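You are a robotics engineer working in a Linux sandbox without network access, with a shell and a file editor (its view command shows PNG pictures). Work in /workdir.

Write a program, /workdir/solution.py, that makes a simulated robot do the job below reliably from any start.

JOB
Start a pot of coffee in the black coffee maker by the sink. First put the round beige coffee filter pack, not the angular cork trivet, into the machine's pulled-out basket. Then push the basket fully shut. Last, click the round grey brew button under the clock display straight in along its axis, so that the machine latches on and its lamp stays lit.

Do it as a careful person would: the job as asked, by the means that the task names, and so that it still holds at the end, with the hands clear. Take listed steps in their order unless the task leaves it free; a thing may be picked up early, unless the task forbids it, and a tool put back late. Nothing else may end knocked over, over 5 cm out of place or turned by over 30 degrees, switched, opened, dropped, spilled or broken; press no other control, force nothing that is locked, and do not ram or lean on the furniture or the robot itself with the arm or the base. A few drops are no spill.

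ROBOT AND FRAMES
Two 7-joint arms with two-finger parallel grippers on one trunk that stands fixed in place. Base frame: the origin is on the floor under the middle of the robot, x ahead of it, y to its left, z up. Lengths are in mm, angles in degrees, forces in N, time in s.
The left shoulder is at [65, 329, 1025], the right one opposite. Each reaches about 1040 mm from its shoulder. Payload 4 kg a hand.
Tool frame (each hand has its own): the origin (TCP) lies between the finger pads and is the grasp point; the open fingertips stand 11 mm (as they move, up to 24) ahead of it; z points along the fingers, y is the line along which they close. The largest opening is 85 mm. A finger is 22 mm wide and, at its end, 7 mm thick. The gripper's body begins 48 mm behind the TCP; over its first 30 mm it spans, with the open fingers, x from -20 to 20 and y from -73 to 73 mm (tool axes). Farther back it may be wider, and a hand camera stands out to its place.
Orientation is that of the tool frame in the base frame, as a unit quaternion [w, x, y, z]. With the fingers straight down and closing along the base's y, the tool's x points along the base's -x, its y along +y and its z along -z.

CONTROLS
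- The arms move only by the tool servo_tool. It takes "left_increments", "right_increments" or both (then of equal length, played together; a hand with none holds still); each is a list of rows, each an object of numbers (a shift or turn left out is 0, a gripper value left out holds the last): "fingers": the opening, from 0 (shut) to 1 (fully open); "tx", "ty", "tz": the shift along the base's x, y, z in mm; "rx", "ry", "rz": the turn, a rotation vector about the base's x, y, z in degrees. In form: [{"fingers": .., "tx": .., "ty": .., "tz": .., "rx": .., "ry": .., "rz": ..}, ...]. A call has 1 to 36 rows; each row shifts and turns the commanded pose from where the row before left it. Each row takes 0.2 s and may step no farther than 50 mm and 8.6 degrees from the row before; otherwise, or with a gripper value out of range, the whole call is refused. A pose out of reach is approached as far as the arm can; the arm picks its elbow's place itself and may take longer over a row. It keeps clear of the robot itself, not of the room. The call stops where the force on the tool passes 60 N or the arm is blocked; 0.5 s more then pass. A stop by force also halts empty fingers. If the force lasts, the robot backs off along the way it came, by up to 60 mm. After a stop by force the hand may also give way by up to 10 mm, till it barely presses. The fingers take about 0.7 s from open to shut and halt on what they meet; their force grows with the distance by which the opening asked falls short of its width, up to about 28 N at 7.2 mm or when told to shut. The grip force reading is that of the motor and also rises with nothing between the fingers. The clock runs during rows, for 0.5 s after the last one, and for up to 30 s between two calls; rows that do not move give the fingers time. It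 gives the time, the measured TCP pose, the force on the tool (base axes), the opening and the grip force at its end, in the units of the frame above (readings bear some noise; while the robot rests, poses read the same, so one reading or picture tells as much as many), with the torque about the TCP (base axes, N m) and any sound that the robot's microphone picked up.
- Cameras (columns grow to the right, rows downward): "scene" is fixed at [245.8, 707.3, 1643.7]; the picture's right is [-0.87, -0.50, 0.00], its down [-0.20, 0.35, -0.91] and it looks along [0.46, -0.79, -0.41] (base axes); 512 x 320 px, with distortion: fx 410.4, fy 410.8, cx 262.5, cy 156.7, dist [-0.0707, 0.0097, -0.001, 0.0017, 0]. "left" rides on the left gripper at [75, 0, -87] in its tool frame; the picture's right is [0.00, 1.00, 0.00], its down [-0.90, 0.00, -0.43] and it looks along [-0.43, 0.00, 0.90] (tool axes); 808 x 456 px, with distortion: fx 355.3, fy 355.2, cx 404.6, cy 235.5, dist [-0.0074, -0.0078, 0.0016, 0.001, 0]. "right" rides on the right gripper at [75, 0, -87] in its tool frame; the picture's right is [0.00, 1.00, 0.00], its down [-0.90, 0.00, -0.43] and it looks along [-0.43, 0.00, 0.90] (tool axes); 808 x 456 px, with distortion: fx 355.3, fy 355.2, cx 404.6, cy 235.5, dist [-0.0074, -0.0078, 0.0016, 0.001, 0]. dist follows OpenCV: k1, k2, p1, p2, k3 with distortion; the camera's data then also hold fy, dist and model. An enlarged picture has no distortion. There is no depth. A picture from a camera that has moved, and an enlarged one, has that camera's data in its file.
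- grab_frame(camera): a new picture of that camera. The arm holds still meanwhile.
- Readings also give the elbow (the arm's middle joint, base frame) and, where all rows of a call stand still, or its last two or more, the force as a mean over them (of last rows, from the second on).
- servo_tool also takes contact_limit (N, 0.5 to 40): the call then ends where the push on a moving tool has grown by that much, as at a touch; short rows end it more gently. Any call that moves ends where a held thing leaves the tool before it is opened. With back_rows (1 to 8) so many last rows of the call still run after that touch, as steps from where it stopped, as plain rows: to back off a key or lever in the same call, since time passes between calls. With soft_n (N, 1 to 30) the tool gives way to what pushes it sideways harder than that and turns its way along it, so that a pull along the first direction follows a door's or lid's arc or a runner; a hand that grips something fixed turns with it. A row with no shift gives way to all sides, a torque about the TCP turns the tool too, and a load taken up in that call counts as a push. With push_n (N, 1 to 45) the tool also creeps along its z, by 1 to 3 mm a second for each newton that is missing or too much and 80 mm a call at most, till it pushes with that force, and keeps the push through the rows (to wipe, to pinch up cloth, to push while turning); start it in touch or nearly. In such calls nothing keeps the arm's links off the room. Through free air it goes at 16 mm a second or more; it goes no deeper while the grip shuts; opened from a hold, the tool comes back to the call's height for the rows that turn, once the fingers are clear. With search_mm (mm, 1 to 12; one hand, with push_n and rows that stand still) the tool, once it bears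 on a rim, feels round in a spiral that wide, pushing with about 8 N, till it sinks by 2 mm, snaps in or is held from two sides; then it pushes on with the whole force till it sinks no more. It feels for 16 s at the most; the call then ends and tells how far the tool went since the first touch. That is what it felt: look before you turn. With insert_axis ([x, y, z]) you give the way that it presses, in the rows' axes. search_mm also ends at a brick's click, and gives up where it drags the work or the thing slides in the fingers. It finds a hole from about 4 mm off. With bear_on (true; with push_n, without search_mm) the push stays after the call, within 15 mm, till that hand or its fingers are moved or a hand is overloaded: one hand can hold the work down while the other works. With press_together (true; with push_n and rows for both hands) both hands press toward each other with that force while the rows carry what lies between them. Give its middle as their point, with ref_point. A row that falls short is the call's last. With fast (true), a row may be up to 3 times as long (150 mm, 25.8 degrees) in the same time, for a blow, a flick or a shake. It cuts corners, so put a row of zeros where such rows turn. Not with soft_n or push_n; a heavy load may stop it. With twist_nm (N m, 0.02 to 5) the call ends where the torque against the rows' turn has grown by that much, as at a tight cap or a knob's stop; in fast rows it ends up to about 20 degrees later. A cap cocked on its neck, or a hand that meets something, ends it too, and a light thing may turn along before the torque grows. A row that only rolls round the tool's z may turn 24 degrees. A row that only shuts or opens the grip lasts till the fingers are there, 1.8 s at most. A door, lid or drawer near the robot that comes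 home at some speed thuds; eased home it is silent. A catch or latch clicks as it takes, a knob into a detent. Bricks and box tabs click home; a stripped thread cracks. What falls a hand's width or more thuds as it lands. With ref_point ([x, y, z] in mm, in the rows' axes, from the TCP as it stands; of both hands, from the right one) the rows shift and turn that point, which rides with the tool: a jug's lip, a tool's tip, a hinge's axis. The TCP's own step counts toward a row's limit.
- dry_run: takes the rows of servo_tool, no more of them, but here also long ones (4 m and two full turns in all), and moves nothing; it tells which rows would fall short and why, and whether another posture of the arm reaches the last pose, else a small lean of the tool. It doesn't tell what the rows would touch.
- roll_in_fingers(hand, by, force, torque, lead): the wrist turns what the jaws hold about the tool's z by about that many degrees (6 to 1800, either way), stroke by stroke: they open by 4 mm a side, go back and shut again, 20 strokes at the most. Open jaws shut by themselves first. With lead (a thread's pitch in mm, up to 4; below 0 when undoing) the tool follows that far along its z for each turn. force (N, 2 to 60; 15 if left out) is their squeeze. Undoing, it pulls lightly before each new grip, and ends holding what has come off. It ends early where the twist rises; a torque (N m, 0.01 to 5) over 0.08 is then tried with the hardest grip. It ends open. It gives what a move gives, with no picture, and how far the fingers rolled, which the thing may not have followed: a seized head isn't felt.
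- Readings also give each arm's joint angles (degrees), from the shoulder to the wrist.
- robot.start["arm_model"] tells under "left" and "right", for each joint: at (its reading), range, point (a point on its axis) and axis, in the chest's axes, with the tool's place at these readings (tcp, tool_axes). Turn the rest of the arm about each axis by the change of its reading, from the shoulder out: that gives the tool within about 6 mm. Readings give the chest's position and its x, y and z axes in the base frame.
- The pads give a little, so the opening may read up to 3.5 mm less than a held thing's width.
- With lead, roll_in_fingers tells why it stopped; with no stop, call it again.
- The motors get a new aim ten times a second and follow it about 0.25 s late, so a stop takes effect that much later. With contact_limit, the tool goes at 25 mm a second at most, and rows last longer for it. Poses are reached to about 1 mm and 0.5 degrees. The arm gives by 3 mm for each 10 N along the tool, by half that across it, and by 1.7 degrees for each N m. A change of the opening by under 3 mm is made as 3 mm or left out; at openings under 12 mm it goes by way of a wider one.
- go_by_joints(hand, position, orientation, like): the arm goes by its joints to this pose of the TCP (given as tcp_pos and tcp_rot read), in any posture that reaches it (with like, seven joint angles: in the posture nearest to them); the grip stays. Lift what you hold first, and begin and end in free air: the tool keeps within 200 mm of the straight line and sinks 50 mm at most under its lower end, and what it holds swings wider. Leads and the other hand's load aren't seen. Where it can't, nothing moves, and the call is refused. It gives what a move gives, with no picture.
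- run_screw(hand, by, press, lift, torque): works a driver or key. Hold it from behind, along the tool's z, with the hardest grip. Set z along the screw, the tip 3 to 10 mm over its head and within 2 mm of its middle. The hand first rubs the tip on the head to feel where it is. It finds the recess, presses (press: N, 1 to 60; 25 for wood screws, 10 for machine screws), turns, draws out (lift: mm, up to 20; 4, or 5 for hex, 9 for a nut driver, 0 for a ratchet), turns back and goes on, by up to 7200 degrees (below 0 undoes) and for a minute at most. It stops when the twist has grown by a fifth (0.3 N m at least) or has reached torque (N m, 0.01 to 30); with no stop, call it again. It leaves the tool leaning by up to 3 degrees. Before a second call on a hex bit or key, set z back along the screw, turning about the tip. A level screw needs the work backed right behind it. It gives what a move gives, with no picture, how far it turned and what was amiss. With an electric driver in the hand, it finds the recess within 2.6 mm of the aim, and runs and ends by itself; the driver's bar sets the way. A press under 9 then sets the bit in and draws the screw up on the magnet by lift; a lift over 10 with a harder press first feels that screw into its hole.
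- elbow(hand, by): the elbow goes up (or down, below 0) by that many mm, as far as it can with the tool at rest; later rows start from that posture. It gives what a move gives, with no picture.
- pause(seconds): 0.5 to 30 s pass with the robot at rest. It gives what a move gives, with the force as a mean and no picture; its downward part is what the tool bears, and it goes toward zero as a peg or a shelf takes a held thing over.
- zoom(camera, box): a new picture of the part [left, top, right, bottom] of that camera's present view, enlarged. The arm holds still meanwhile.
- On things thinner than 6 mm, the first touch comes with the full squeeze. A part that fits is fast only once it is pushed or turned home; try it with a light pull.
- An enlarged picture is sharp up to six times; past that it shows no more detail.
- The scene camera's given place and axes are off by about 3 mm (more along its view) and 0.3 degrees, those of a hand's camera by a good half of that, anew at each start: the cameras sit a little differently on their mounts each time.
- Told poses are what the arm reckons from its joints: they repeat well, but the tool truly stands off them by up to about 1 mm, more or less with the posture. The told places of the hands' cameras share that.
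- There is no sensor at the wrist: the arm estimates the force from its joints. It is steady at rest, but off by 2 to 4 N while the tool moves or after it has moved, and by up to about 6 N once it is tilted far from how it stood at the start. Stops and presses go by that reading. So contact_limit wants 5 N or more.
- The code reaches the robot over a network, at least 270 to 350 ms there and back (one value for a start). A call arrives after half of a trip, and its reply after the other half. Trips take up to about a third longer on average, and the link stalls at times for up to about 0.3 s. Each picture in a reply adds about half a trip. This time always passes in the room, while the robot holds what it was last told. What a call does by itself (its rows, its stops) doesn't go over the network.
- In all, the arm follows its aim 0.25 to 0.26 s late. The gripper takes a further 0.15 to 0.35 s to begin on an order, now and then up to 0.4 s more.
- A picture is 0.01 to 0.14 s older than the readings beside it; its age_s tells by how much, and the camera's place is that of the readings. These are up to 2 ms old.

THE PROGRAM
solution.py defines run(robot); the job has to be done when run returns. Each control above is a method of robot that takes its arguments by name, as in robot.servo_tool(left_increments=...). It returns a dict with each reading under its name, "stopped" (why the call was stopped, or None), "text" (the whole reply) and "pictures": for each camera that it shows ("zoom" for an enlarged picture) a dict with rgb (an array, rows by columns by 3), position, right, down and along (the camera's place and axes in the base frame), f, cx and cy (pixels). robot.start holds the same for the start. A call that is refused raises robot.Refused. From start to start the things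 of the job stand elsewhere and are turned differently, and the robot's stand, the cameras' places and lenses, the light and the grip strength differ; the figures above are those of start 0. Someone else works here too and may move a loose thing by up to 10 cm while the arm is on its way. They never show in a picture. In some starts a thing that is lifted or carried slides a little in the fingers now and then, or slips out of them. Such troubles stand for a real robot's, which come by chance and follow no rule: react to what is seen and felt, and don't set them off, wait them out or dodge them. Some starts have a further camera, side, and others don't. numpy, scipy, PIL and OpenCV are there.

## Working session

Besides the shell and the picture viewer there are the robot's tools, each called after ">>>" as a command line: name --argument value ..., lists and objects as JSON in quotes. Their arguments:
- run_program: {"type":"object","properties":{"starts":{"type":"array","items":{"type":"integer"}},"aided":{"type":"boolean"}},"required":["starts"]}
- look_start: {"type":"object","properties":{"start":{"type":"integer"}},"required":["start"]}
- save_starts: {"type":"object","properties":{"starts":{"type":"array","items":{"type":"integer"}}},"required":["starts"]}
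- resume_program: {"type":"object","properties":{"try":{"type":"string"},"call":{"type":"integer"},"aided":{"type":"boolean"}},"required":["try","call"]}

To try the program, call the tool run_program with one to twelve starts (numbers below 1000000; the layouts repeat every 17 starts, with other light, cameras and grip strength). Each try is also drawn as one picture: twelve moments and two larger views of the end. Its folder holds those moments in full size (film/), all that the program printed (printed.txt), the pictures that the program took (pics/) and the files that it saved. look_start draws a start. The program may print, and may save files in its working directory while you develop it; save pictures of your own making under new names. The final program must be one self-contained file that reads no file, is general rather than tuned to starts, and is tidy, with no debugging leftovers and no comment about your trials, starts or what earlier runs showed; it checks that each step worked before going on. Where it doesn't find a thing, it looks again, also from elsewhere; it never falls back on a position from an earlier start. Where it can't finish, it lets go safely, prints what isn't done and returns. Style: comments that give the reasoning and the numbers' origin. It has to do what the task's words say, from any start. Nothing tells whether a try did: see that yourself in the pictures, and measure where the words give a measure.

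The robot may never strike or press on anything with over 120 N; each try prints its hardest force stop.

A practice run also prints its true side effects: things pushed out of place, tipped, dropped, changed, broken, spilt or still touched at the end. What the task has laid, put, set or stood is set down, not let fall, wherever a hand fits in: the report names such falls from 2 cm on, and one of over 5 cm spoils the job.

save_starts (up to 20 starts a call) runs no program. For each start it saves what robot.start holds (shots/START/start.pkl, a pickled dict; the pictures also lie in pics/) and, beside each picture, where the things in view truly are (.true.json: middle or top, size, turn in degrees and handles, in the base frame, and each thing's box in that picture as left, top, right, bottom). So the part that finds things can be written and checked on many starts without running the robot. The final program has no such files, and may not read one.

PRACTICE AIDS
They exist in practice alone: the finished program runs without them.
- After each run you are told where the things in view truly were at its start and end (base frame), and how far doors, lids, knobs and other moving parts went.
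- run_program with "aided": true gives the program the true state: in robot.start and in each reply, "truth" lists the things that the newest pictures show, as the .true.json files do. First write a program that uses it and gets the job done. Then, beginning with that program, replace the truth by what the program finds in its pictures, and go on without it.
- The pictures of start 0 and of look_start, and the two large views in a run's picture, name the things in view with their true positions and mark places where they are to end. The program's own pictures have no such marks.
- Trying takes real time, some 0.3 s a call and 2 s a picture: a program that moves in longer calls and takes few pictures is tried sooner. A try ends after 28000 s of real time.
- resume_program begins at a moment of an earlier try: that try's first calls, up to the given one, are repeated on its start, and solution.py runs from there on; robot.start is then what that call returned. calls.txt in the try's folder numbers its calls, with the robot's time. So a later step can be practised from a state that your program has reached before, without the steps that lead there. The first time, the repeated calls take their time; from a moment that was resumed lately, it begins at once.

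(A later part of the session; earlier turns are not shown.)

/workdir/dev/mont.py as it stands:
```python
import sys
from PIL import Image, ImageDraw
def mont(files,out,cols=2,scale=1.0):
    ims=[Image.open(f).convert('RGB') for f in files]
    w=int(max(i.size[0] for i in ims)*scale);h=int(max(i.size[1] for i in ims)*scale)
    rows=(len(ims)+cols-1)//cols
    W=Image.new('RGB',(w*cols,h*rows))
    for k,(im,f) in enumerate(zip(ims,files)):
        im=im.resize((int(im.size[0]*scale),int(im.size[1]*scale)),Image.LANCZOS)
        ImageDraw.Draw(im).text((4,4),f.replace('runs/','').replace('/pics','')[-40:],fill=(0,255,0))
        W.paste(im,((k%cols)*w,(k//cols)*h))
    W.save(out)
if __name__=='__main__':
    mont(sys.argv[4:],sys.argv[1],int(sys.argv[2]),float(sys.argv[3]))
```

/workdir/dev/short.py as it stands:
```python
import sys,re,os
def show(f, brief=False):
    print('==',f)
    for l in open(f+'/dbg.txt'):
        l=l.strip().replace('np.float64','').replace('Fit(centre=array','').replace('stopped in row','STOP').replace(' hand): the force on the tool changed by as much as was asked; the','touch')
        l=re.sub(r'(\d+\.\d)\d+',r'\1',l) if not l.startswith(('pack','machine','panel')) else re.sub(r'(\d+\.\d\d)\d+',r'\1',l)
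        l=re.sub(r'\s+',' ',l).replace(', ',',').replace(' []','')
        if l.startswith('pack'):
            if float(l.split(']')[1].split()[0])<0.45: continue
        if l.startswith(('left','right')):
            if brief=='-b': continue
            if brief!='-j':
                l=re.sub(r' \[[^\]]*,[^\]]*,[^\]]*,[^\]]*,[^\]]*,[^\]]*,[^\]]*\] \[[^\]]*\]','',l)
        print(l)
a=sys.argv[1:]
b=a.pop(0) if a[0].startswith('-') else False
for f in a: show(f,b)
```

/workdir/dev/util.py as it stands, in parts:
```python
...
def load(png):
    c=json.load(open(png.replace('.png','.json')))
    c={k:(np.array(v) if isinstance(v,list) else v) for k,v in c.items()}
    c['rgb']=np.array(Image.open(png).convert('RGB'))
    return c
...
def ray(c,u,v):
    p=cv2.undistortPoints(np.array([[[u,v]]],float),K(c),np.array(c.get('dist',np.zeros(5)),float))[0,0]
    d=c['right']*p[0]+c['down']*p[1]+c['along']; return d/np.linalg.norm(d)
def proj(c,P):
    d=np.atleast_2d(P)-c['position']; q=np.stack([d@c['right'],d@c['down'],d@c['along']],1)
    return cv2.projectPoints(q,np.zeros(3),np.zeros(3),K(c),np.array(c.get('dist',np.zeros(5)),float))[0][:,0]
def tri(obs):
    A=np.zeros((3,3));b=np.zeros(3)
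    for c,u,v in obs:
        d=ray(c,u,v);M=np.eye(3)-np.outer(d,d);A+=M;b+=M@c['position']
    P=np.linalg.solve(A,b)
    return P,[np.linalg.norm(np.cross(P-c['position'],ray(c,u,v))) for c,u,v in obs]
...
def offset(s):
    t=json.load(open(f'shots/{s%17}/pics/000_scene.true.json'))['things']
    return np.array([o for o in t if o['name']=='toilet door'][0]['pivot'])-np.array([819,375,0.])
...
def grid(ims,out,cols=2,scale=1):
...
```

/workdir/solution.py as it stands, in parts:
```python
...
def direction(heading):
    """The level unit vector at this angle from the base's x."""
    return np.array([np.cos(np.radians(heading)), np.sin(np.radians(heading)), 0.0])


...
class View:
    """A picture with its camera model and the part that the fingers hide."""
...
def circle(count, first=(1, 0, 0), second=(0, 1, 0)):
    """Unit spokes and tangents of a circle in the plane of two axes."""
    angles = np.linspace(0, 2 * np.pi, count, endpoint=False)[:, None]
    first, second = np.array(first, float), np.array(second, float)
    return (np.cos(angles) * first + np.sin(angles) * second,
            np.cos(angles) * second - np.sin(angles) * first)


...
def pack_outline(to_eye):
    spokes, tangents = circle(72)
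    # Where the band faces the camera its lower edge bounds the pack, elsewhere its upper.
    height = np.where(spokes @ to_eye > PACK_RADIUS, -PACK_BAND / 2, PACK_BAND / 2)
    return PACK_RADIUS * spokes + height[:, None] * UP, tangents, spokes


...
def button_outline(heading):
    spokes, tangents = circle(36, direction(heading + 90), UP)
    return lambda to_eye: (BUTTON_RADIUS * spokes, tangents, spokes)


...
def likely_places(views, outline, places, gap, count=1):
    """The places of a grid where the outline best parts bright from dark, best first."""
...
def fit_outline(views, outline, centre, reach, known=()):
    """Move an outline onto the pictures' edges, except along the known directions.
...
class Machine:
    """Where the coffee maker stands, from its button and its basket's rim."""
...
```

View /workdir/dev/m.png

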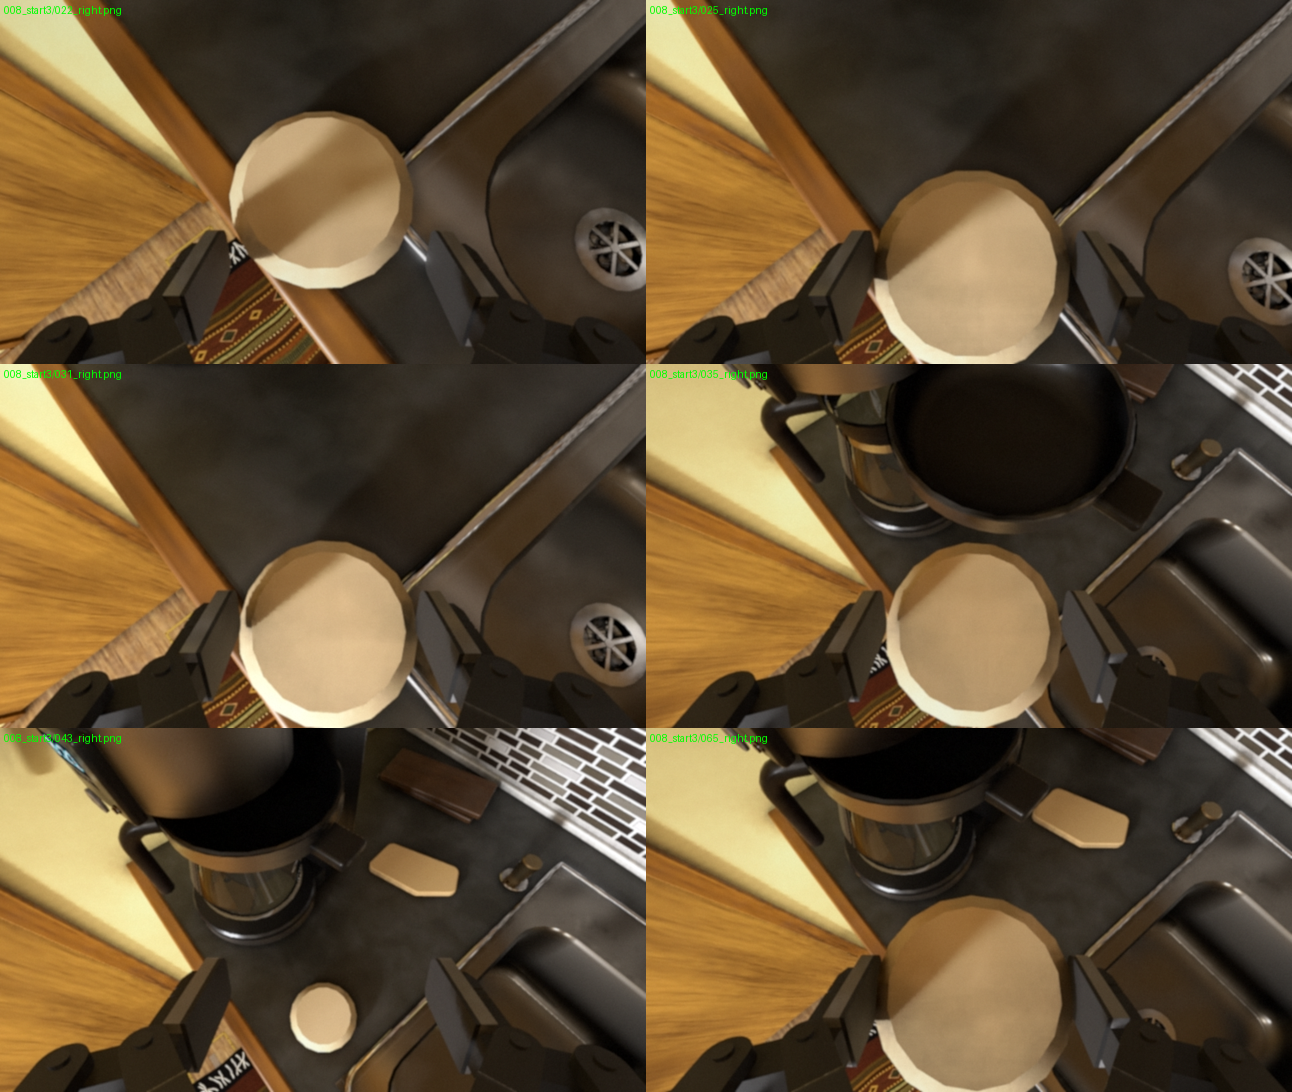

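```bash
cd /workdir && cat dev/util.py | head -70; P=runs/008_start3/pics; python dev/mont.py dev/m.png 2 1.0 $P/004_left.png $P/007_left.png $P/009_left.png $P/012_left.png
```

```text
import json,pickle,numpy as np,cv2
from PIL import Image
def load(png):
    c=json.load(open(png.replace('.png','.json')))
    c={k:(np.array(v) if isinstance(v,list) else v) for k,v in c.items()}
    c['rgb']=np.array(Image.open(png).convert('RGB'))
    return c
def K(c): return np.array([[c['f'],0,c['cx']],[0,c.get('fy',c['f']),c['cy']],[0,0,1.]])
def ray(c,u,v):
    p=cv2.undistortPoints(np.array([[[u,v]]],float),K(c),np.array(c.get('dist',np.zeros(5)),float))[0,0]
    d=c['right']*p[0]+c['down']*p[1]+c['along']; return d/np.linalg.norm(d)
def proj(c,P):
    d=np.atleast_2d(P)-c['position']; q=np.stack([d@c['right'],d@c['down'],d@c['along']],1)
    return cv2.projectPoints(q,np.zeros(3),np.zeros(3),K(c),np.array(c.get('dist',np.zeros(5)),float))[0][:,0]
def tri(obs):
    A=np.zeros((3,3));b=np.zeros(3)
    for c,u,v in obs:
        d=ray(c,u,v);M=np.eye(3)-np.outer(d,d);A+=M;b+=M@c['position']
    P=np.linalg.solve(A,b)
    return P,[np.linalg.norm(np.cross(P-c['position'],ray(c,u,v))) for c,u,v in obs]
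def onz(c,u,v,z):
    d=ray(c,u,v); return c['position']+d*(z-c['position'][2])/d[2]
def offset(s):
    t=json.load(open(f'shots/{s%17}/pics/000_scene.true.json'))['things']
    return np.array([o for o in t if o['name']=='toilet door'][0]['pivot'])-np.array([819,375,0.])
def circ(x,y,z,R,step=4):
    a=np.radians(np.arange(0,360,step)); return np.c_[x+R*np.cos(a),y+R*np.sin(a),np.full(len(a),z)]
def overlay(c,sets,gamma=.7):
    im=np.ascontiguousarray(np.clip((c['rgb']/255.)**gamma*255,0,255).astype(np.uint8))
    for P,col in sets:
        for q in proj(c,P):
            if abs(q).max()<5000: cv2.circle(im,(int(round(q[0])),int(round(q[1]))),1,col,-1)
    return im
def grid(ims,out,cols=2,scale=1):
    ims=[cv2.resize(i,None,fx=scale,fy=scale,interpolation=cv2.INTER_AREA) if scale!=1 else i for i in ims]
    h=max(i.shape[0] for i in ims);w=max(i.shape[1] for i in ims);rows=-(-len(ims)//cols)
    W=np.zeros((h*rows,w*cols,3),np.uint8)
    for k,i in enumerate(ims):
        if i.ndim==2: i=np.dstack([i]*3)
        W[k//cols*h:k//cols*h+i.shape[0],k%cols*w:k%cols*w+i.shape[1]]=i
    Image.fromarray(W).save(out)
```

View /workdir/dev/m.png

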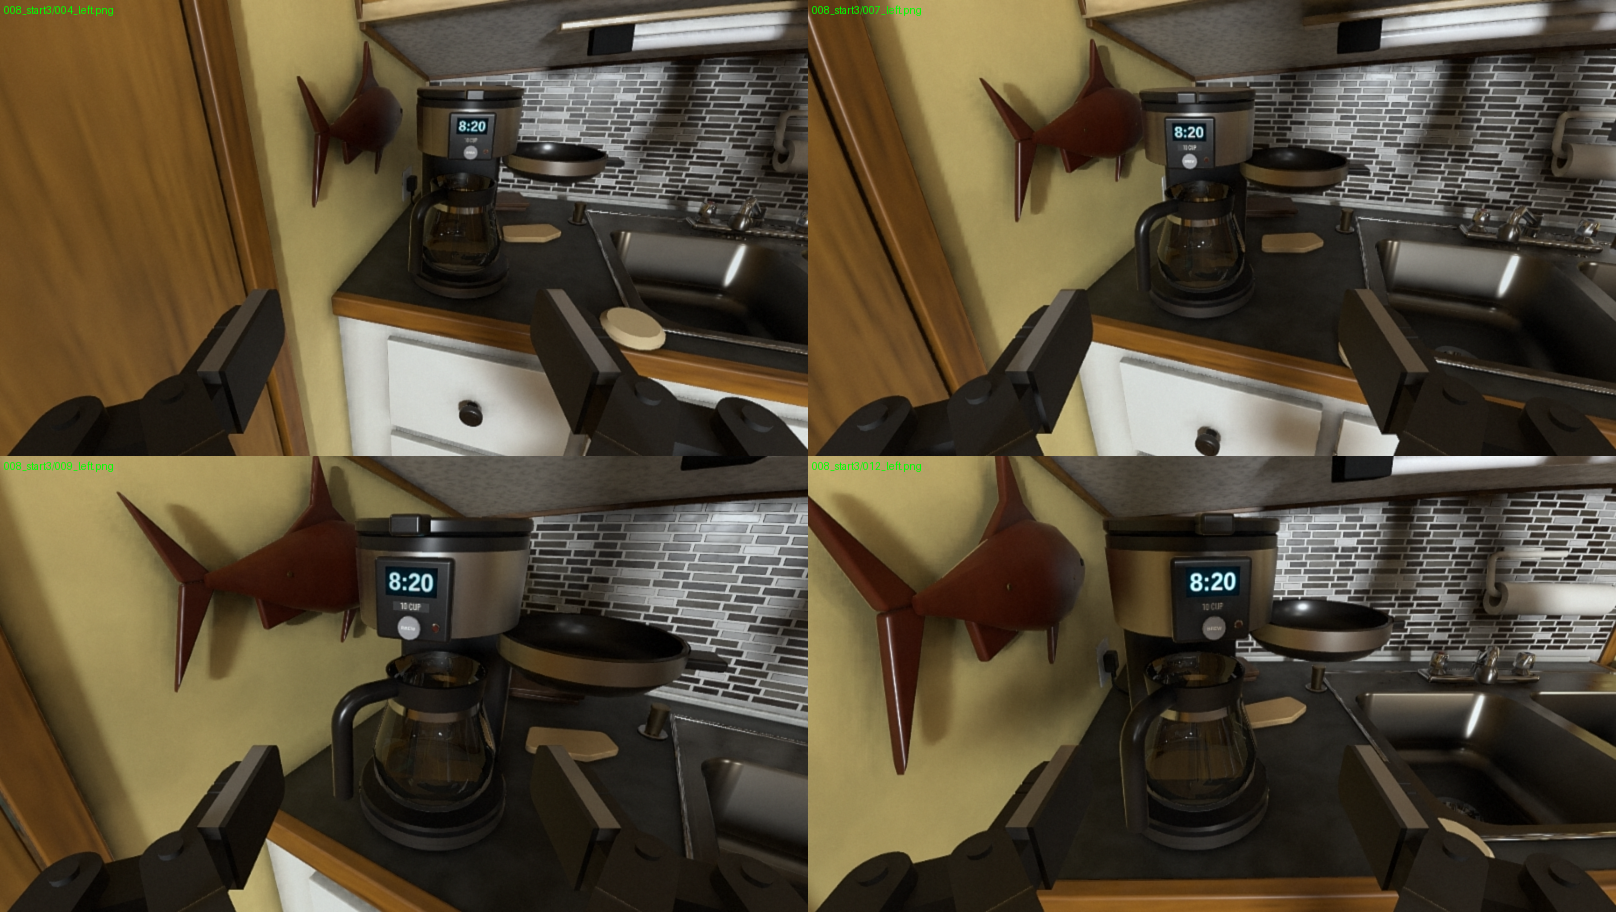

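```bash
cd /workdir && python - <<'E'
import sys; sys.path.insert(0,'dev')
from util import *
P='runs/008_start3/pics/'
a,b,c=[load(P+n+'_left.png') for n in('004','007','012')]
o=offset(3); print(o)
for name,obs in [('cab corner',[(a,362,27),(b,277,25)]),('trim',[(a,560,25),(b,497,21)]),('light',[(a,589,55),(b,531,51),(c,525,25)]),('back corner',[(a,428,80),(b,388,80)])]:
    p,e=tri(obs); p0=p-o; print(name,p0.round(0),np.round(e,1),'depth',round((p0[0]-p0[1])/2**.5),'along',round((p0[0]+p0[1])/2**.5))
E
```

```text
[  0. -71.   0.]
cab corner [1049.  130. 1335.] [0.7 0.7] depth 650 along 834
trim [ 931. -186. 1342.] [0.1 0.1] depth 789 along 527
light [ 907. -243. 1297.] [1.7 1.9 0.3] depth 814 along 470
back corner [1450. -241. 1243.] [0.6 0.6] depth 1196 along 855
```

```bash
cd /workdir && python - <<'E'
import sys; sys.path.insert(0,'dev')
from util import *
P='runs/008_start3/pics/'
o=offset(3)
def line(depth,z): 
    t=np.arange(200,840,12.)
    return np.c_[(t+depth)/2**.5,(t-depth)/2**.5,np.full(len(t),z)]+o
ims=[]
for n,box in (('004_left',(330,0,730,110)),('007_left',(250,0,650,110)),('000_scene',(250,0,512,160))):
    c=load(P+n+'.png')
    im=np.clip((c['rgb']/255.)**.7*255,0,255).astype(np.uint8)[box[1]:box[3],box[0]:box[2]]
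    im=cv2.resize(im,None,fx=3,fy=3,interpolation=cv2.INTER_CUBIC)
    for L,col in ((line(650,1335),(255,0,0)),(line(650,1350),(0,255,0)),(line(700,1335),(0,128,255))):
        for q in proj(c,L):
            q=(q-box[:2]+.5)*3-.5
            cv2.circle(im,(int(q[0]),int(q[1])),2,col,-1)
    ims.append(im)
grid(ims,'dev/m.png',1)
E
```

```text
(no output)
```

View /workdir/dev/m.png

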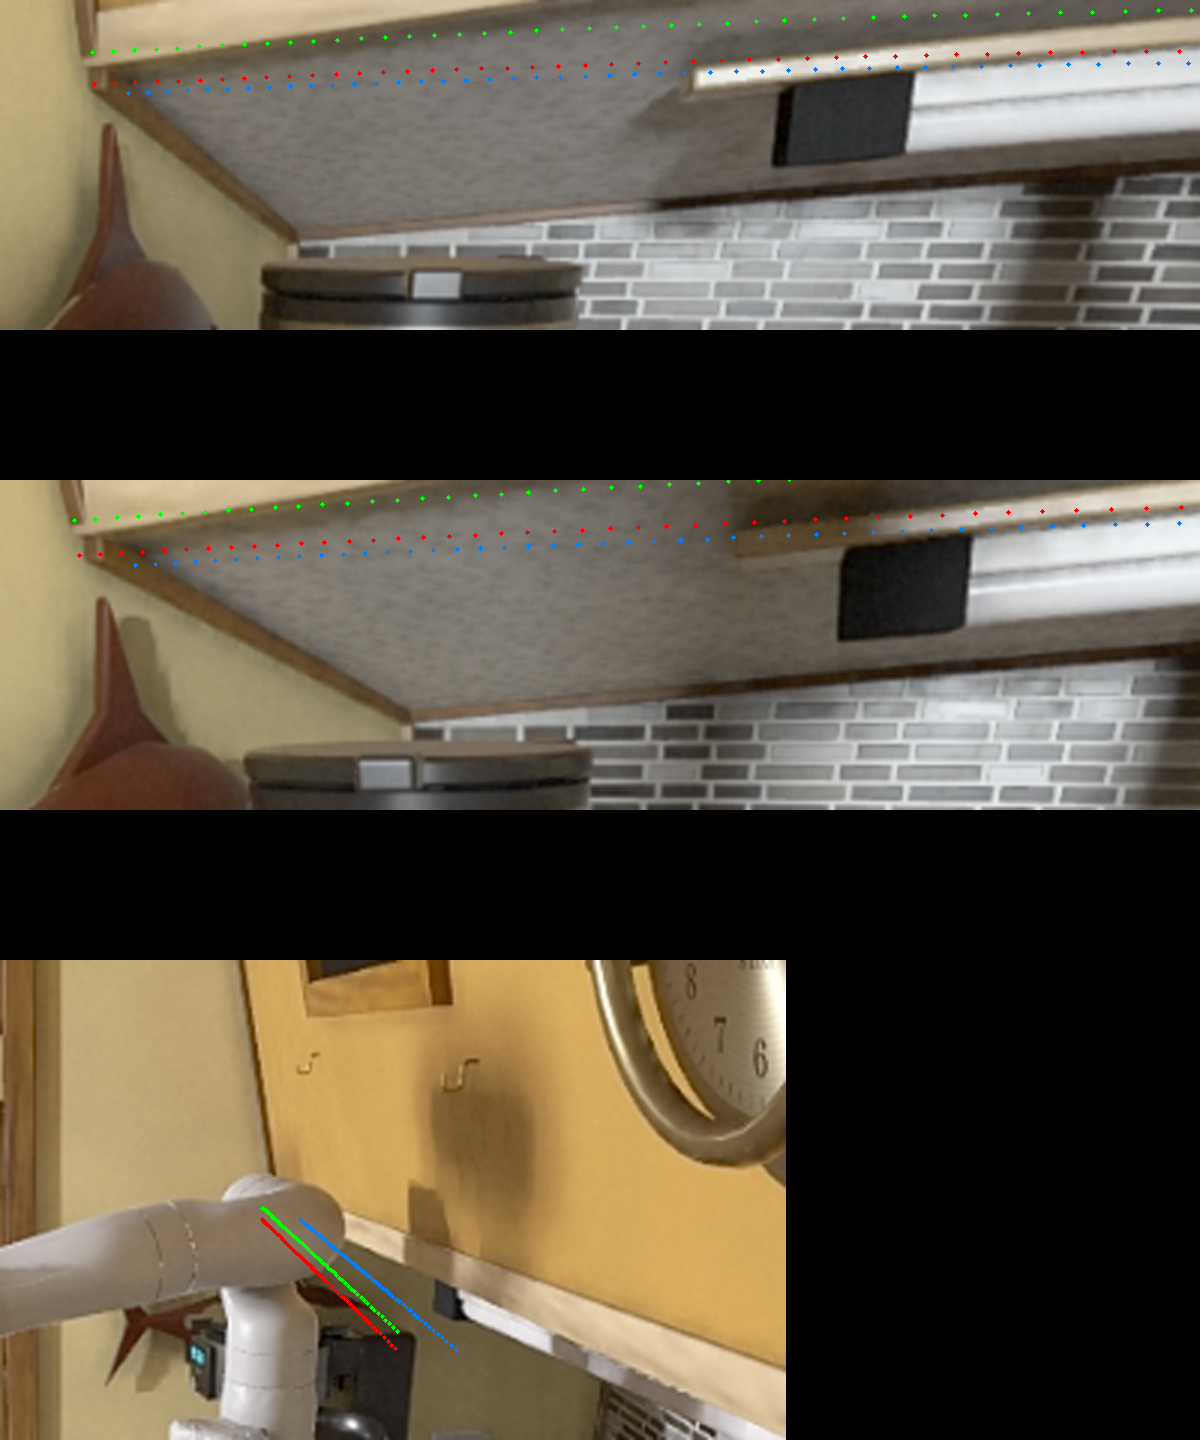

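```bash
cd /workdir && python - <<'E'
import sys; sys.path.insert(0,'dev')
from util import *
P='runs/008_start3/pics/'
o=offset(3)
a,b,s=[load(P+n+'.png') for n in('004_left','007_left','000_scene')]
for c,pts in ((a,[(365,21.7),(486.7,0)]),(b,[(281,19),(385,0)])):
  n=np.cross(ray(c,*pts[0]),ray(c,*pts[1]))
  for uv in ((366.7,93.3),(400,108),(440,125),(512,155)):
    r=ray(s,*uv); t=(c['position']-s['position'])@n/(r@n); p0=s['position']+t*r-o
    print(p0.round(0),'depth',round((p0[0]-p0[1])/2**.5),'along',round((p0[0]+p0[1])/2**.5))
E
```

```text
[ 724. -196. 1392.] depth 650 along 374
[ 468. -425. 1426.] depth 632 along 30
[ 311. -569. 1447.] depth 622 along -182
[ 168. -702. 1467.] depth 615 along -378
[ 777. -165. 1381.] depth 666 along 433
[ 538. -391. 1410.] depth 657 along 104
[ 382. -542. 1429.] depth 653 along -113
[ 233. -689. 1448.] depth 652 along -322
```

```bash
cd /workdir && cat > dev/t2.py <<'E'
import sys; sys.path.insert(0,'dev'); sys.path.insert(0,'.')
from util import *
import solution as S
from scipy.spatial.transform import Rotation
P='runs/008_start3/pics/'
for n,tcp in (('031',[647.1,-179.1,958.9]),('035',[696.3,-161.2,1183]),('061',[729.9,-178.1,956.4]),('065',[697,-160.6,1182.9])):
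    c=load(P+n+'_right.png'); v=S.View(c); tcp=np.array(tcp)
    y=c['right']
    print(n)
    for tilt in (-30,-20,-10,0,10,20,30):
        R=Rotation.from_rotvec(np.radians(tilt)*y)
        def outline(to_eye):
            p,t,o=S.pack_outline(R.inv().apply(to_eye)); return R.apply(p),R.apply(t),R.apply(o)
        pl=S.likely_places([v],outline,S.grid(tcp-[0,0,15],(16,16,20),4.),4.)[0]
        f=S.fit_outline([v],outline,pl,5.)
        print('  ',tilt,(f.centre-tcp).round(1),round(f.support,2),round(f.seen,2))
E
python dev/t2.py
```

```text
031
   -30 [  3.9  -1.9 -21.4] 0.42 0.9
   -20 [  4.9  -2.6 -17.6] 0.48 0.9
   -10 [  3.3  -2.4 -23.1] 0.76 0.88
   0 [  1.6  -2.3 -24.8] 0.9 0.88
   10 [ -0.2  -2.5 -23.9] 0.86 0.88
   20 [ -1.7  -2.6 -20.5] 0.62 0.9
   30 [ -3.7  -5.4 -11.3] 0.49 0.9
035
   -30 [  4.3  -1.7 -23.1] 0.52 0.93
   -20 [  4.7   1.8 -35.5] 0.53 1.0
   -10 [  3.4  -1.7 -25.6] 0.91 0.9
   0 [  1.6  -2.1 -26.7] 1.0 0.88
   10 [ -0.1  -2.1 -26.1] 0.95 0.9
   20 [ -1.5  -2.  -23.9] 0.64 0.93
   30 [ -1.4  -2.2 -23.8] 0.49 1.0
061
   -30 [ 17.6  -4.7 -23.8] 0.57 1.0
   -20 [ 11.7  -3.9 -20.3] 0.57 1.0
   -10 [  8.6  -3.6 -21.5] 0.47 1.0
   0 [ 0.6 -2.  -9.4] 0.76 0.81
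   10 [  5.   -3.  -23.7] 0.39 1.0
   20 [-2.8 -2.1 -6. ] 0.66 0.81
   30 [  3.7  -2.9 -21.1] 0.42 1.0
065
   -30 [ 18.5  -0.8 -25.6] 0.6 1.0
   -20 [ 11.9  -1.5 -20.7] 0.58 1.0
   -10 [  8.7  -1.9 -21.5] 0.49 1.0
   0 [  5.9  -2.3 -21.8] 0.44 1.0
   10 [  4.7  -1.8 -22.6] 0.44 1.0
   20 [  4.4  -2.1 -22.7] 0.46 1.0
   30 [  3.8  -2.2 -21.3] 0.5 1.0
```

```bash
cd /workdir && python dev/short.py runs/008_start4 | sed -n 9,60p; python dev/short.py -b runs/008_start6 runs/008_start1 runs/008_start2 runs/008_start7 | grep -v "^clock" | uniq | cut -c1-170
```

```text
left 21.2 [ 596.1 221. 1168.3] [4.7,-1.5,-0.6] 85.1 0.0
right 26.8 [ 498.7 -335.5 1129. ] [-1.0,-0.3,-0.1] 85.1 0.1
right 29.8 [ 521.9 -130.9 1099.6] [-1.6,1.5,0.5] 85.1 0.1
pack [688.6 -94.7 934. ] 0.94 1.0 220.33 186.67 137.87
pack [688.6 -94.7 934. ] 0.94 1.0 220.33 186.68 137.88
pack [688.6 -94.7 934.1] 0.94 1.0 220.33 186.68 137.88
pack [688.5 -94.7 934.1] 0.94 1.0 220.33 186.68 137.88
pack [688.5 -94.7 934.1] 0.94 1.0 220.33 186.68 137.88
grasp [688.5 -94.7 934.0] 5.1 48
right 33.5 [ 619.3 -101.1 962.3] [-1.9,0.9,0.8] 85.1 0.0
pack [ 753.3 -128.2 932.5] 1.0 0.81 211.97 180.09 134.88
pack [561.5 -94.2 943.7] 0.48 0.35 129.42 83.82 37.71
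right 35.1 [ 619.4 -101.1 962.8] [-1.9,1.0,0.8] 85.1 0.0
right 36.2 [ 619.4 -101.1 962.8] [-2.0,1.0,0.8] 85.1 0.0
right 37.2 [ 619.4 -101.1 962.8] [-1.9,1.1,0.9] 85.1 0.0
right 39.4 [ 520.9 -131.2 1099.5] [-2.1,0.9,-1.0] 85.1 0.0
pack [ 750. -127.3 935. ] 0.96 1.0 197.88 167.74 125.12
pack [ 750. -127.3 934.9] 0.96 1.0 197.88 167.74 125.12
pack [ 749.7 -127.3 935.2] 0.96 1.0 197.88 167.74 125.10
pack [ 749.8 -127.3 935.1] 0.96 1.0 197.88 167.75 125.10
grasp [ 749.9 -127.2 934.9] -6.8 48
right 43.7 [ 680.9 -119. 963.7] [-1.9,0.5,-0.3] 85.1 0.0
pack [ 753.4 -127.6 932.8] 0.99 1.0 168.78 140.70 101.00
pack [ 753.4 -127.6 932.8] 0.99 1.0 168.81 140.72 101.02
right 48.4 [ 721.4 -123.8 944.9] [-2.6,-0.6,0.1] 85.1 0.0
pack [ 753.7 -128. 932.5] 1.0 1.0 201.80 171.09 128.86
right 52.0 [ 752.2 -128.8 944.3] [-2.9,0.1,-0.8] 85.1 0.0
pack [ 753.5 -127.8 932.8] 1.0 0.64 202.06 173.13 132.51
right 56.3 [ 754.3 -128.1 935.2] [-1.0,-1.0,2.8] 85.1 0.1
right 57.7 [ 753.8 -127.5 937. ] [-2.7,-0.2,3.8] 80.8 30.5
right 59.4 [ 753.4 -128.4 952.8] [-1.7,-0.4,-1.7] 80.5 28.5
right 60.4 [ 754.6 -127.2 956.6] [-1.4,0.4,-1.6] 80.5 28.0
pack [ 755.7 -126.9 950.4] 1.0 0.53 193.16 166.57 126.48
right 63.2 [695.7 -93.9 957.2] [-2.9,-0.3,-0.3] 80.5 28.1
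right 66.4 [ 695.1 -94.4 1182.2] [-2.1,0.1,-1.3] 80.5 28.1
pack [ 696.5 -93.4 1176.8] 0.84 0.53 185.84 150.33 103.50
offset [ 1.3 0.9 -5.4]
right 69.8 [ 830.4 -104.2 1171.7] [-1.9,-0.8,-0.7] 80.5 28.0
right 71.3 [ 829.1 -103.8 1151.3] [-1.2,0.5,-0.6] 80.5 28.1
right 76.8 [ 828.3 -103.6 1140.1] [-1.7,1.6,0.5] 80.5 28.4 STOP 22 (righttouch
right 78.0 [ 828.3 -103.6 1139.8] [-1.4,1.1,-0.5] 85.1 0.1
right 80.1 [ 828.4 -104.1 1182.3] [-1.5,0.9,-1.0] 85.1 0.1
right 82.5 [ 685.5 -116.9 1181.8] [-2.3,0.9,-0.2] 85.1 0.0
right 83.5 [ 686. -116.7 1181.9] [-1.5,1.6,0.2] 85.1 0.0
right 84.8 [ 685.9 -116.7 1182. ] [-1.4,1.7,0.1] 85.1 0.0
right 85.8 [ 685.9 -116.7 1182. ] [-1.5,1.7,0.1] 85.1 0.0
right 87.3 [ 706.1 -113.7 1197.4] [-3.4,-0.2,0.3] 85.1 0.1
pack [ 828.7 -102.6 1134.2] 0.86 1.0 158.87 127.24 87.75
pack [ 828.8 -102.6 1134.2] 0.88 1.0 159.07 127.41 87.87
pack [ 828.7 -102.6 1134.3] 0.89 1.0 158.95 127.32 87.80
pack [ 828.7 -102.6 1134.3] 0.89 1.0 158.96 127.32 87.80
in basket [-1.9 0.3 0.9 ]
== runs/008_start6
machine ([ 867.30,29.99,1168.98]),support=(1.0),seen=(1.0)) ([ 866.77,-135.87,1154.48]),support=(0.77),seen=(1.0)) -34.70 136.66
pack [ 777.2 -142.9 929. ] 0.99 1.0 230.99 187.77 128.66
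pack [ 777.2 -142.9 929. ] 0.99 1.0 231.00 187.77 128.66
pack [ 777.3 -142.9 928.8] 0.99 1.0 231.00 187.78 128.66
pack [ 777.2 -142.9 929. ] 0.99 1.0 230.99 187.77 128.66
grasp [ 777.1 -142.9 929.0] 4.2 45
pack [ 779.2 -143.4 926.7] 1.0 1.0 189.43 149.39 100.67
pack [ 779.2 -143.4 926.7] 1.0 1.0 189.44 149.38 100.66
pack [ 779.2 -143.4 926.7] 1.0 1.0 189.39 149.37 100.66
pack [ 779.3 -143.5 926.5] 1.0 1.0 182.06 139.84 89.57
pack [ 779.5 -143.1 926.6] 1.0 0.64 183.08 142.39 96.14
pack [ 780.8 -143.1 944.6] 1.0 0.58 163.11 126.64 83.78
pack [ 733.2 -123. 1170.5] 0.98 0.58 216.43 170.56 116.04
offset [ 1.4 1.6 -11.7 ]
pack [ 866.4 -136.1 1129.7] 0.88 1.0 179.50 137.68 91.10
pack [ 866.3 -136.1 1129.8] 0.88 1.0 179.51 137.69 91.09
in basket [-0.3 -0.2 -3.8]
push 0.9
panel ([ 867.30,29.98,1169.21]),support=(1.0),seen=(1.0)) ([ 945.86,-21.67,1153.51]),support=(0.78),seen=(1.0)) -2.25
press 1.0
lamp 253.7 234.2
== runs/008_start1
machine ([ 831.74,66.07,1169.42]),support=(1.0),seen=(1.0)) ([ 832.58 ,-100.27 ,1154.92]),support=(0.78),seen=(1.0)) -34.11 137.25
pack [709.8 -39.5 931.1] 1.0 1.0 217.98 184.81 131.43
pack [709.8 -39.6 931.1] 1.0 1.0 217.97 184.80 131.43
pack [709.8 -39.5 931.1] 1.0 1.0 217.97 184.80 131.43
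grasp [709.8 -39.5 931.1] 4.8 48
pack [710.1 -39.8 930.1] 1.0 1.0 173.54 145.15 98.00
pack [709.4 -40. 929.9] 0.94 1.0 146.96 115.62 71.79
pack [709. -39.8 929.8] 1.0 0.62 161.14 134.81 92.44
pack [709.2 -37.8 947.9] 1.0 0.54 157.76 132.92 92.61
pack [ 698.6 -87.7 1172.6] 0.92 0.54 175.58 142.88 95.64
offset [ 0.7 2.3 -9.3]
pack [ 831.9 -101.7 1132.1] 0.89 1.0 155.37 129.52 90.79
pack [ 831.9 -101.7 1132.1] 0.89 1.0 155.40 129.57 90.83
in basket [-0.7 -1.4 -1.8]
push -0.2
panel ([ 831.65,65.94 ,1169.53]),support=(1.0),seen=(1.0)) ([ 910.37,14.54,1153.53]),support=(0.80),seen=(1.0)) -1.60
press 1.5
lamp 232.7 224.8
== runs/008_start2
machine ([ 833.22,64.32,1168.86]),support=(0.77),seen=(1.0)) ([ 833.89 ,-103.18,1154.36]),support=(0.66),seen=(1.0)) -33.90 138.65
pack [ 759.8 -170.7 931.1] 0.89 1.0 178.14 149.54 106.35
grasp [ 759.7 -170.7 931.1] 5.0 48
pack [ 763.1 -171.8 926.9] 1.0 1.0 156.65 131.63 91.70
pack [ 762.9 -172. 926.9] 0.93 1.0 137.82 110.76 72.69
pack [ 748.4 -272.4 930.7] 0.5 0.42 50.20 43.25 35.47
pack [ 764.4 -168.8 926.5] 0.94 0.67 155.41 133.65 97.64
pack [ 766.5 -168.7 942.2] 0.77 0.61 153.37 129.42 93.04
pack [ 703. -90.7 1166.9] 0.73 0.62 183.80 141.33 86.92
offset [ 3.2 3.7 -15.3 ]
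pack [ 841. -103.3 1123.6] 0.88 1.0 143.84 112.38 71.55
pack [ 840.9 -103.4 1123.6] 0.88 1.0 143.84 112.39 71.53
in basket [ 7.0 -0.1 -9.7 ]
push -0.1
panel ([ 833.36,64.54,1169.41]),support=(1.0),seen=(1.0)) ([ 912.33,13.52,1153.24]),support=(0.82),seen=(1.0)) -1.71
press 0.1
lamp 254.4 234.4
== runs/008_start7
machine ([ 866.02,31.99,1171.45 ]),support=(0.91),seen=(1.0)) ([ 864.15,-135.10,1156.95]),support=(0.66),seen=(1.0)) -34.87 138.16
pack [ 716.1 -120.5 931.8] 1.0 1.0 186.25 147.05 96.26
grasp [ 716.1 -120.5 931.8] 4.1 45
pack [ 717.6 -121.1 929.7] 1.0 1.0 176.42 137.50 85.59
pack [ 717.6 -121.1 929.7] 1.0 1.0 176.44 137.51 85.58
pack [ 717.6 -121.1 929.7] 1.0 1.0 176.42 137.50 85.59
pack [ 717.5 -121. 929.4] 1.0 1.0 158.13 117.92 70.12
pack [ 717.8 -119.8 930.1] 1.0 0.6 154.54 118.21 75.78
pack [ 719.9 -119.9 946.3] 1.0 0.58 139.91 104.90 66.14
pack [ 731. -122.4 1174. ] 0.88 0.58 160.35 122.45 76.71
offset [ 1.9 1.1 -11.7 ]
pack [ 865.1 -137. 1129.4] 0.86 1.0 133.36 99.22 62.36
pack [ 865.5 -137. 1129.2] 0.85 1.0 133.33 99.20 62.38
in basket [ 0.9 -1.9 -6.5]
push 0.6
panel ([ 865.87,31.77,1171.60]),support=(1.0),seen=(1.0)) ([ 944.71,-19.49,1155.13]),support=(0.78),seen=(1.0)) -3.00
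press 3.0
lamp 254.3 235.6
```

```bash
cd /workdir && cat > dev/t3.py <<'E'
import sys,glob; sys.path.insert(0,'dev'); sys.path.insert(0,'.')
from util import *
import solution as S
data=[]
for r in sorted(glob.glob('runs/00[78]_start*')):
    s=int(r.split('start')[1]); o=offset(s)
    fs=sorted(glob.glob(r+'/pics/*_left.png'))[3:5]
    vs=[S.View(load(f)) for f in fs]
    b=S.fit_outline(vs,S.button_outline(-33),np.array([831,66.5,1169])+o,4.)
    data.append((s,o,vs,b.centre))
def mk(Rt,Rb,H):
    def outline(to_eye):
        spokes,tangents=S.circle(90)
        near=spokes@to_eye>Rt+0.03*np.linalg.norm(to_eye)
        ups=np.tile(S.UP,(near.sum(),1))
        return np.vstack([Rt*spokes[near],Rb*spokes[near]-H*S.UP]),np.vstack([tangents[near]]*2),np.vstack([ups,-ups])
    return outline
I=S.direction(-33);W=S.direction(57)
for Rt,Rb,H,dz in [(78.5,78.5,18.5,14.5),(80,80,18.5,14.5),(80,78,18.5,14.5),(80,76,18.5,14.5),(78.5,76,18.5,14.5),(78.5,78.5,18.5,15.5),(78.5,78.5,18.5,16.5),(78.5,78.5,17,16),(78,78,16,16),(80,80,17,16),(79,77,17,16),(78,76,16,17),(78,76,18,16)]:
    out=[]
    for s,o,vs,b in data:
        true=b+94*I-140*W-dz*S.UP
        f=S.fit_outline(vs,mk(Rt,Rb,H),true,5.,known=[S.UP])
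        out.append([(f.centre-true)@I,(f.centre-true)@W,f.support,S.Machine(b,f.centre).heading])
    out=np.array(out); print((Rt,Rb,H,dz),out.mean(0).round(2),out.std(0).round(2))
print([ (b-o).round(1).tolist() for s,o,vs,b in data])
E
python dev/t3.py; ls runs/008_start2/pics | grep png | tr '\n' ' '
```

```text
(78.5, 78.5, 18.5, 14.5) [ -3.18   0.11   0.69 -34.31] [1.04 0.79 0.06 0.43]
(80, 80, 18.5, 14.5) [ -1.3   -0.28   0.66 -33.53] [1.07 0.72 0.06 0.44]
(80, 78, 18.5, 14.5) [ -3.58   0.65   0.53 -34.49] [0.96 0.75 0.05 0.4 ]
(80, 76, 18.5, 14.5) [ -6.43   1.08   0.4  -35.69] [1.32 0.97 0.03 0.55]
(78.5, 76, 18.5, 14.5) [ -6.02   1.42   0.5  -35.53] [1.   0.91 0.04 0.42]
(78.5, 78.5, 18.5, 15.5) [ -0.82   0.09   0.68 -33.34] [1.12 0.75 0.06 0.46]
(78.5, 78.5, 18.5, 16.5) [  1.63  -0.27   0.66 -32.34] [1.38 0.64 0.07 0.56]
(78.5, 78.5, 17, 16) [ -3.29   0.5    0.42 -34.36] [0.9  0.81 0.04 0.37]
(78, 78, 16, 16) [ -6.1    0.51   0.37 -35.54] [1.4  0.76 0.07 0.59]
(80, 80, 17, 16) [-1.22e+00 -3.00e-02  4.10e-01 -3.35e+01] [0.92 0.97 0.03 0.38]
(79, 77, 17, 16) [ -5.47   0.7    0.39 -35.28] [1.14 0.81 0.05 0.47]
(78, 76, 16, 17) [ -6.76   1.04   0.4  -35.83] [1.19 0.88 0.07 0.49]
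(78, 76, 18, 16) [ -3.69   1.41   0.46 -34.54] [1.   0.81 0.06 0.42]
[[830.7, 63.9, 1169.0], [832.5, 65.4, 1171.6], [834.4, 66.4, 1168.1], [831.8, 66.1, 1169.4], [833.1, 64.5, 1168.9], [831.1, 67.0, 1169.3], [829.4, 64.8, 1168.8], [832.3, 66.0, 1169.0], [830.9, 68.1, 1171.5]]
000_left.png 000_right.png 000_scene.png 004_left.png 007_left.png 009_left.png 012_left.png 017_right.png 020_right.png 022_right.png 025_right.png 032_right.png 036_right.png 050_right.png 064_left.png 073_left.png 076_left.png 
```

```bash
cd /workdir && sed -i 's/^for Rt,Rb,H,dz in .*/for Rt,Rb,H,dz in [(78.5,78.5,18.5,15.7),(78,78,19.5,15),(78,78,20,14.5),(78,78,20,15),(79,79,19.5,14.5),(79,79,19,15),(80,80,20,14),(78,78,21,14),(78,78,19,15.5),(78,79,19,15),(77,77,19.5,15.5)]:/' dev/t3.py && python dev/t3.py | head -11; P=runs/008_start2/pics; python dev/mont.py dev/m.png 2 0.8 $P/025_right.png $P/032_right.png $P/036_right.png $P/050_right.png $P/064_left.png $P/076_left.png
```

```text
(78.5, 78.5, 18.5, 15.7) [ -0.39   0.06   0.68 -33.16] [1.19 0.7  0.08 0.49]
(78, 78, 19.5, 15) [ -1.01  -0.18   0.72 -33.41] [1.17 0.71 0.06 0.48]
(78, 78, 20, 14.5) [ -1.61  -0.14   0.72 -33.66] [1.05 0.73 0.04 0.43]
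(78, 78, 20, 15) [ -0.19  -0.22   0.71 -33.08] [1.21 0.75 0.05 0.49]
(79, 79, 19.5, 14.5) [ -1.2   -0.41   0.73 -33.49] [1.04 0.76 0.05 0.42]
(79, 79, 19, 15) [ -0.63  -0.27   0.72 -33.26] [1.1  0.73 0.06 0.45]
(80, 80, 20, 14) [ -0.55  -0.64   0.69 -33.22] [0.95 0.74 0.05 0.39]
(78, 78, 21, 14) [-8.600e-01 -1.000e-02  6.000e-01 -3.335e+01] [1.16 0.78 0.04 0.48]
(78, 78, 19, 15.5) [ -0.57  -0.19   0.73 -33.23] [1.18 0.71 0.06 0.48]
(78, 79, 19, 15) [ -1.12  -0.4    0.73 -33.46] [1.13 0.69 0.05 0.46]
(77, 77, 19.5, 15.5) [ -0.98  -0.19   0.72 -33.4 ] [1.14 0.69 0.05 0.46]
```

View /workdir/dev/m.png

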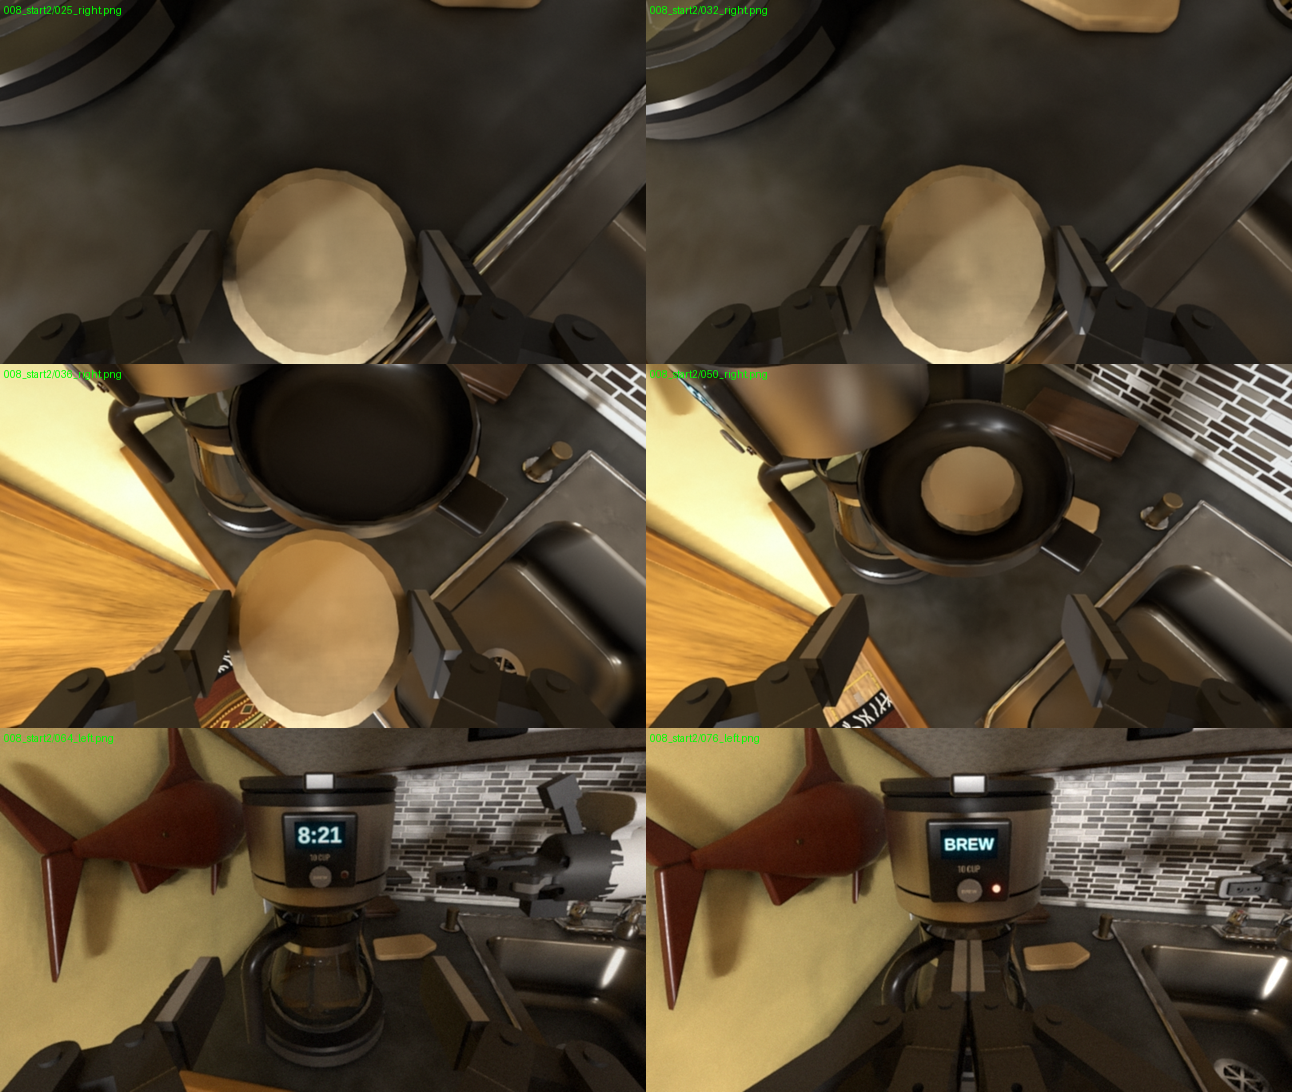

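```bash
cd /workdir && python - <<'E'
import json,glob
for s in range(17):
    t=json.load(open(f'shots/{s}/pics/000_scene.true.json'))['things']
    p=[o for o in t if 'pack' in o['name']]
    c=json.load(open(f'shots/{s}/pics/000_right.json'))
    print(s,[(o.get('middle'),o.get('size'),o.get('turn')) for o in p],round(c['f'],1))
E
python dev/short.py runs/008_start2 | sed -n 16,32p;  python - <<'E'
import json
for r in ('runs/008_start2/pics/036_right.json','runs/008_start3/pics/065_right.json'):
    print(json.load(open('/workdir/'+r)))
E
```

```text
0 [(None, [84.0, 80.0, 20.0], None)] 355.3
1 [(None, [84.0, 80.0, 20.0], None)] 355.3
2 [(None, [84.0, 80.0, 20.0], None)] 355.3
3 [(None, [84.0, 80.0, 20.0], None)] 355.3
4 [(None, [84.0, 80.0, 20.0], None)] 355.3
5 [(None, [84.0, 80.0, 20.0], None)] 355.3
6 [(None, [84.0, 80.0, 20.0], None)] 355.3
7 [(None, [84.0, 80.0, 20.0], None)] 355.3
8 [(None, [84.0, 80.0, 20.0], None)] 355.3
9 [(None, [84.0, 80.0, 20.0], None)] 355.3
10 [(None, [84.0, 80.0, 20.0], None)] 355.3
11 [(None, [84.0, 80.0, 20.0], None)] 355.3
12 [(None, [84.0, 80.0, 20.0], None)] 355.3
13 [(None, [84.0, 80.0, 20.0], None)] 355.3
14 [(None, [84.0, 80.0, 20.0], None)] 355.3
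15 [(None, [84.0, 80.0, 20.0], None)] 355.3
16 [(None, [84.0, 80.0, 20.0], None)] 355.3
right 41.6 [ 729.9 -175.2 938.2] [-0.7,0.6,1.3] 85.2 0.2
pack [ 762.9 -172. 926.9] 0.93 1.0 137.82 110.76 72.69
pack [ 748.4 -272.4 930.7] 0.5 0.42 50.20 43.25 35.47
right 45.5 [ 762.7 -170.7 939.5] [-0.5,1.6,-0.3] 85.2 0.2
pack [ 764.4 -168.8 926.5] 0.94 0.67 155.41 133.65 97.64
right 49.0 [ 762.9 -171.5 935.4] [0.5,1.3,1.4] 85.2 0.1 STOP 10 (righttouch
right 50.2 [ 763. -171.8 936.2] [0.2,0.3,-0.3] 85.2 0.0
right 52.4 [ 762.7 -171.3 938.5] [-1.2,2.3,1.4] 78.0 35.5
right 54.1 [ 762.8 -171.4 956.9] [0.0,1.5,-2.4] 77.5 34.0
pack [ 766.5 -168.7 942.2] 0.77 0.61 153.37 129.42 93.04
right 57.8 [699.6 -93.7 958.2] [1.1,1.9,1.5] 77.5 33.9
right 61.0 [ 699.7 -94.4 1182.3] [0.5,0.8,-1.4] 77.5 34.4
pack [ 703. -90.7 1166.9] 0.73 0.62 183.80 141.33 86.92
offset [ 3.2 3.7 -15.3 ]
right 64.6 [ 830. -106.4 1170.5] [0.7,1.9,0.3] 77.5 34.2
right 66.1 [ 831. -107.5 1153.6] [-0.3,1.7,-0.8] 77.5 34.1
right 71.1 [ 830.7 -107.2 1141.4] [-0.5,2.5,2.2] 77.5 34.3 STOP 20 (righttouch
{'position': [697.2, -94.2, 1297.4], 'right': [0.0951, -0.9955, -0.0052], 'down': [-0.9558, -0.0899, -0.2799], 'along': [0.2782, 0.0317, -0.96], 'f': 355.3, 'cx': 404.6, 'cy': 235.5, 'fy': 355.2, 'dist': [-0.0074, -0.0078, 0.0016, 0.001, 0], 'model': 'radial', 'age_s': 0.035}
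{'position': [694.3, -161.6, 1297.5], 'right': [0.0833, -0.9965, -0.0026], 'down': [-0.9561, -0.0792, -0.2821], 'along': [0.2809, 0.026, -0.9594], 'f': 355.3, 'cx': 404.6, 'cy': 235.5, 'fy': 355.2, 'dist': [-0.0074, -0.0078, 0.0016, 0.001, 0], 'model': 'radial', 'age_s': 0.022}
```

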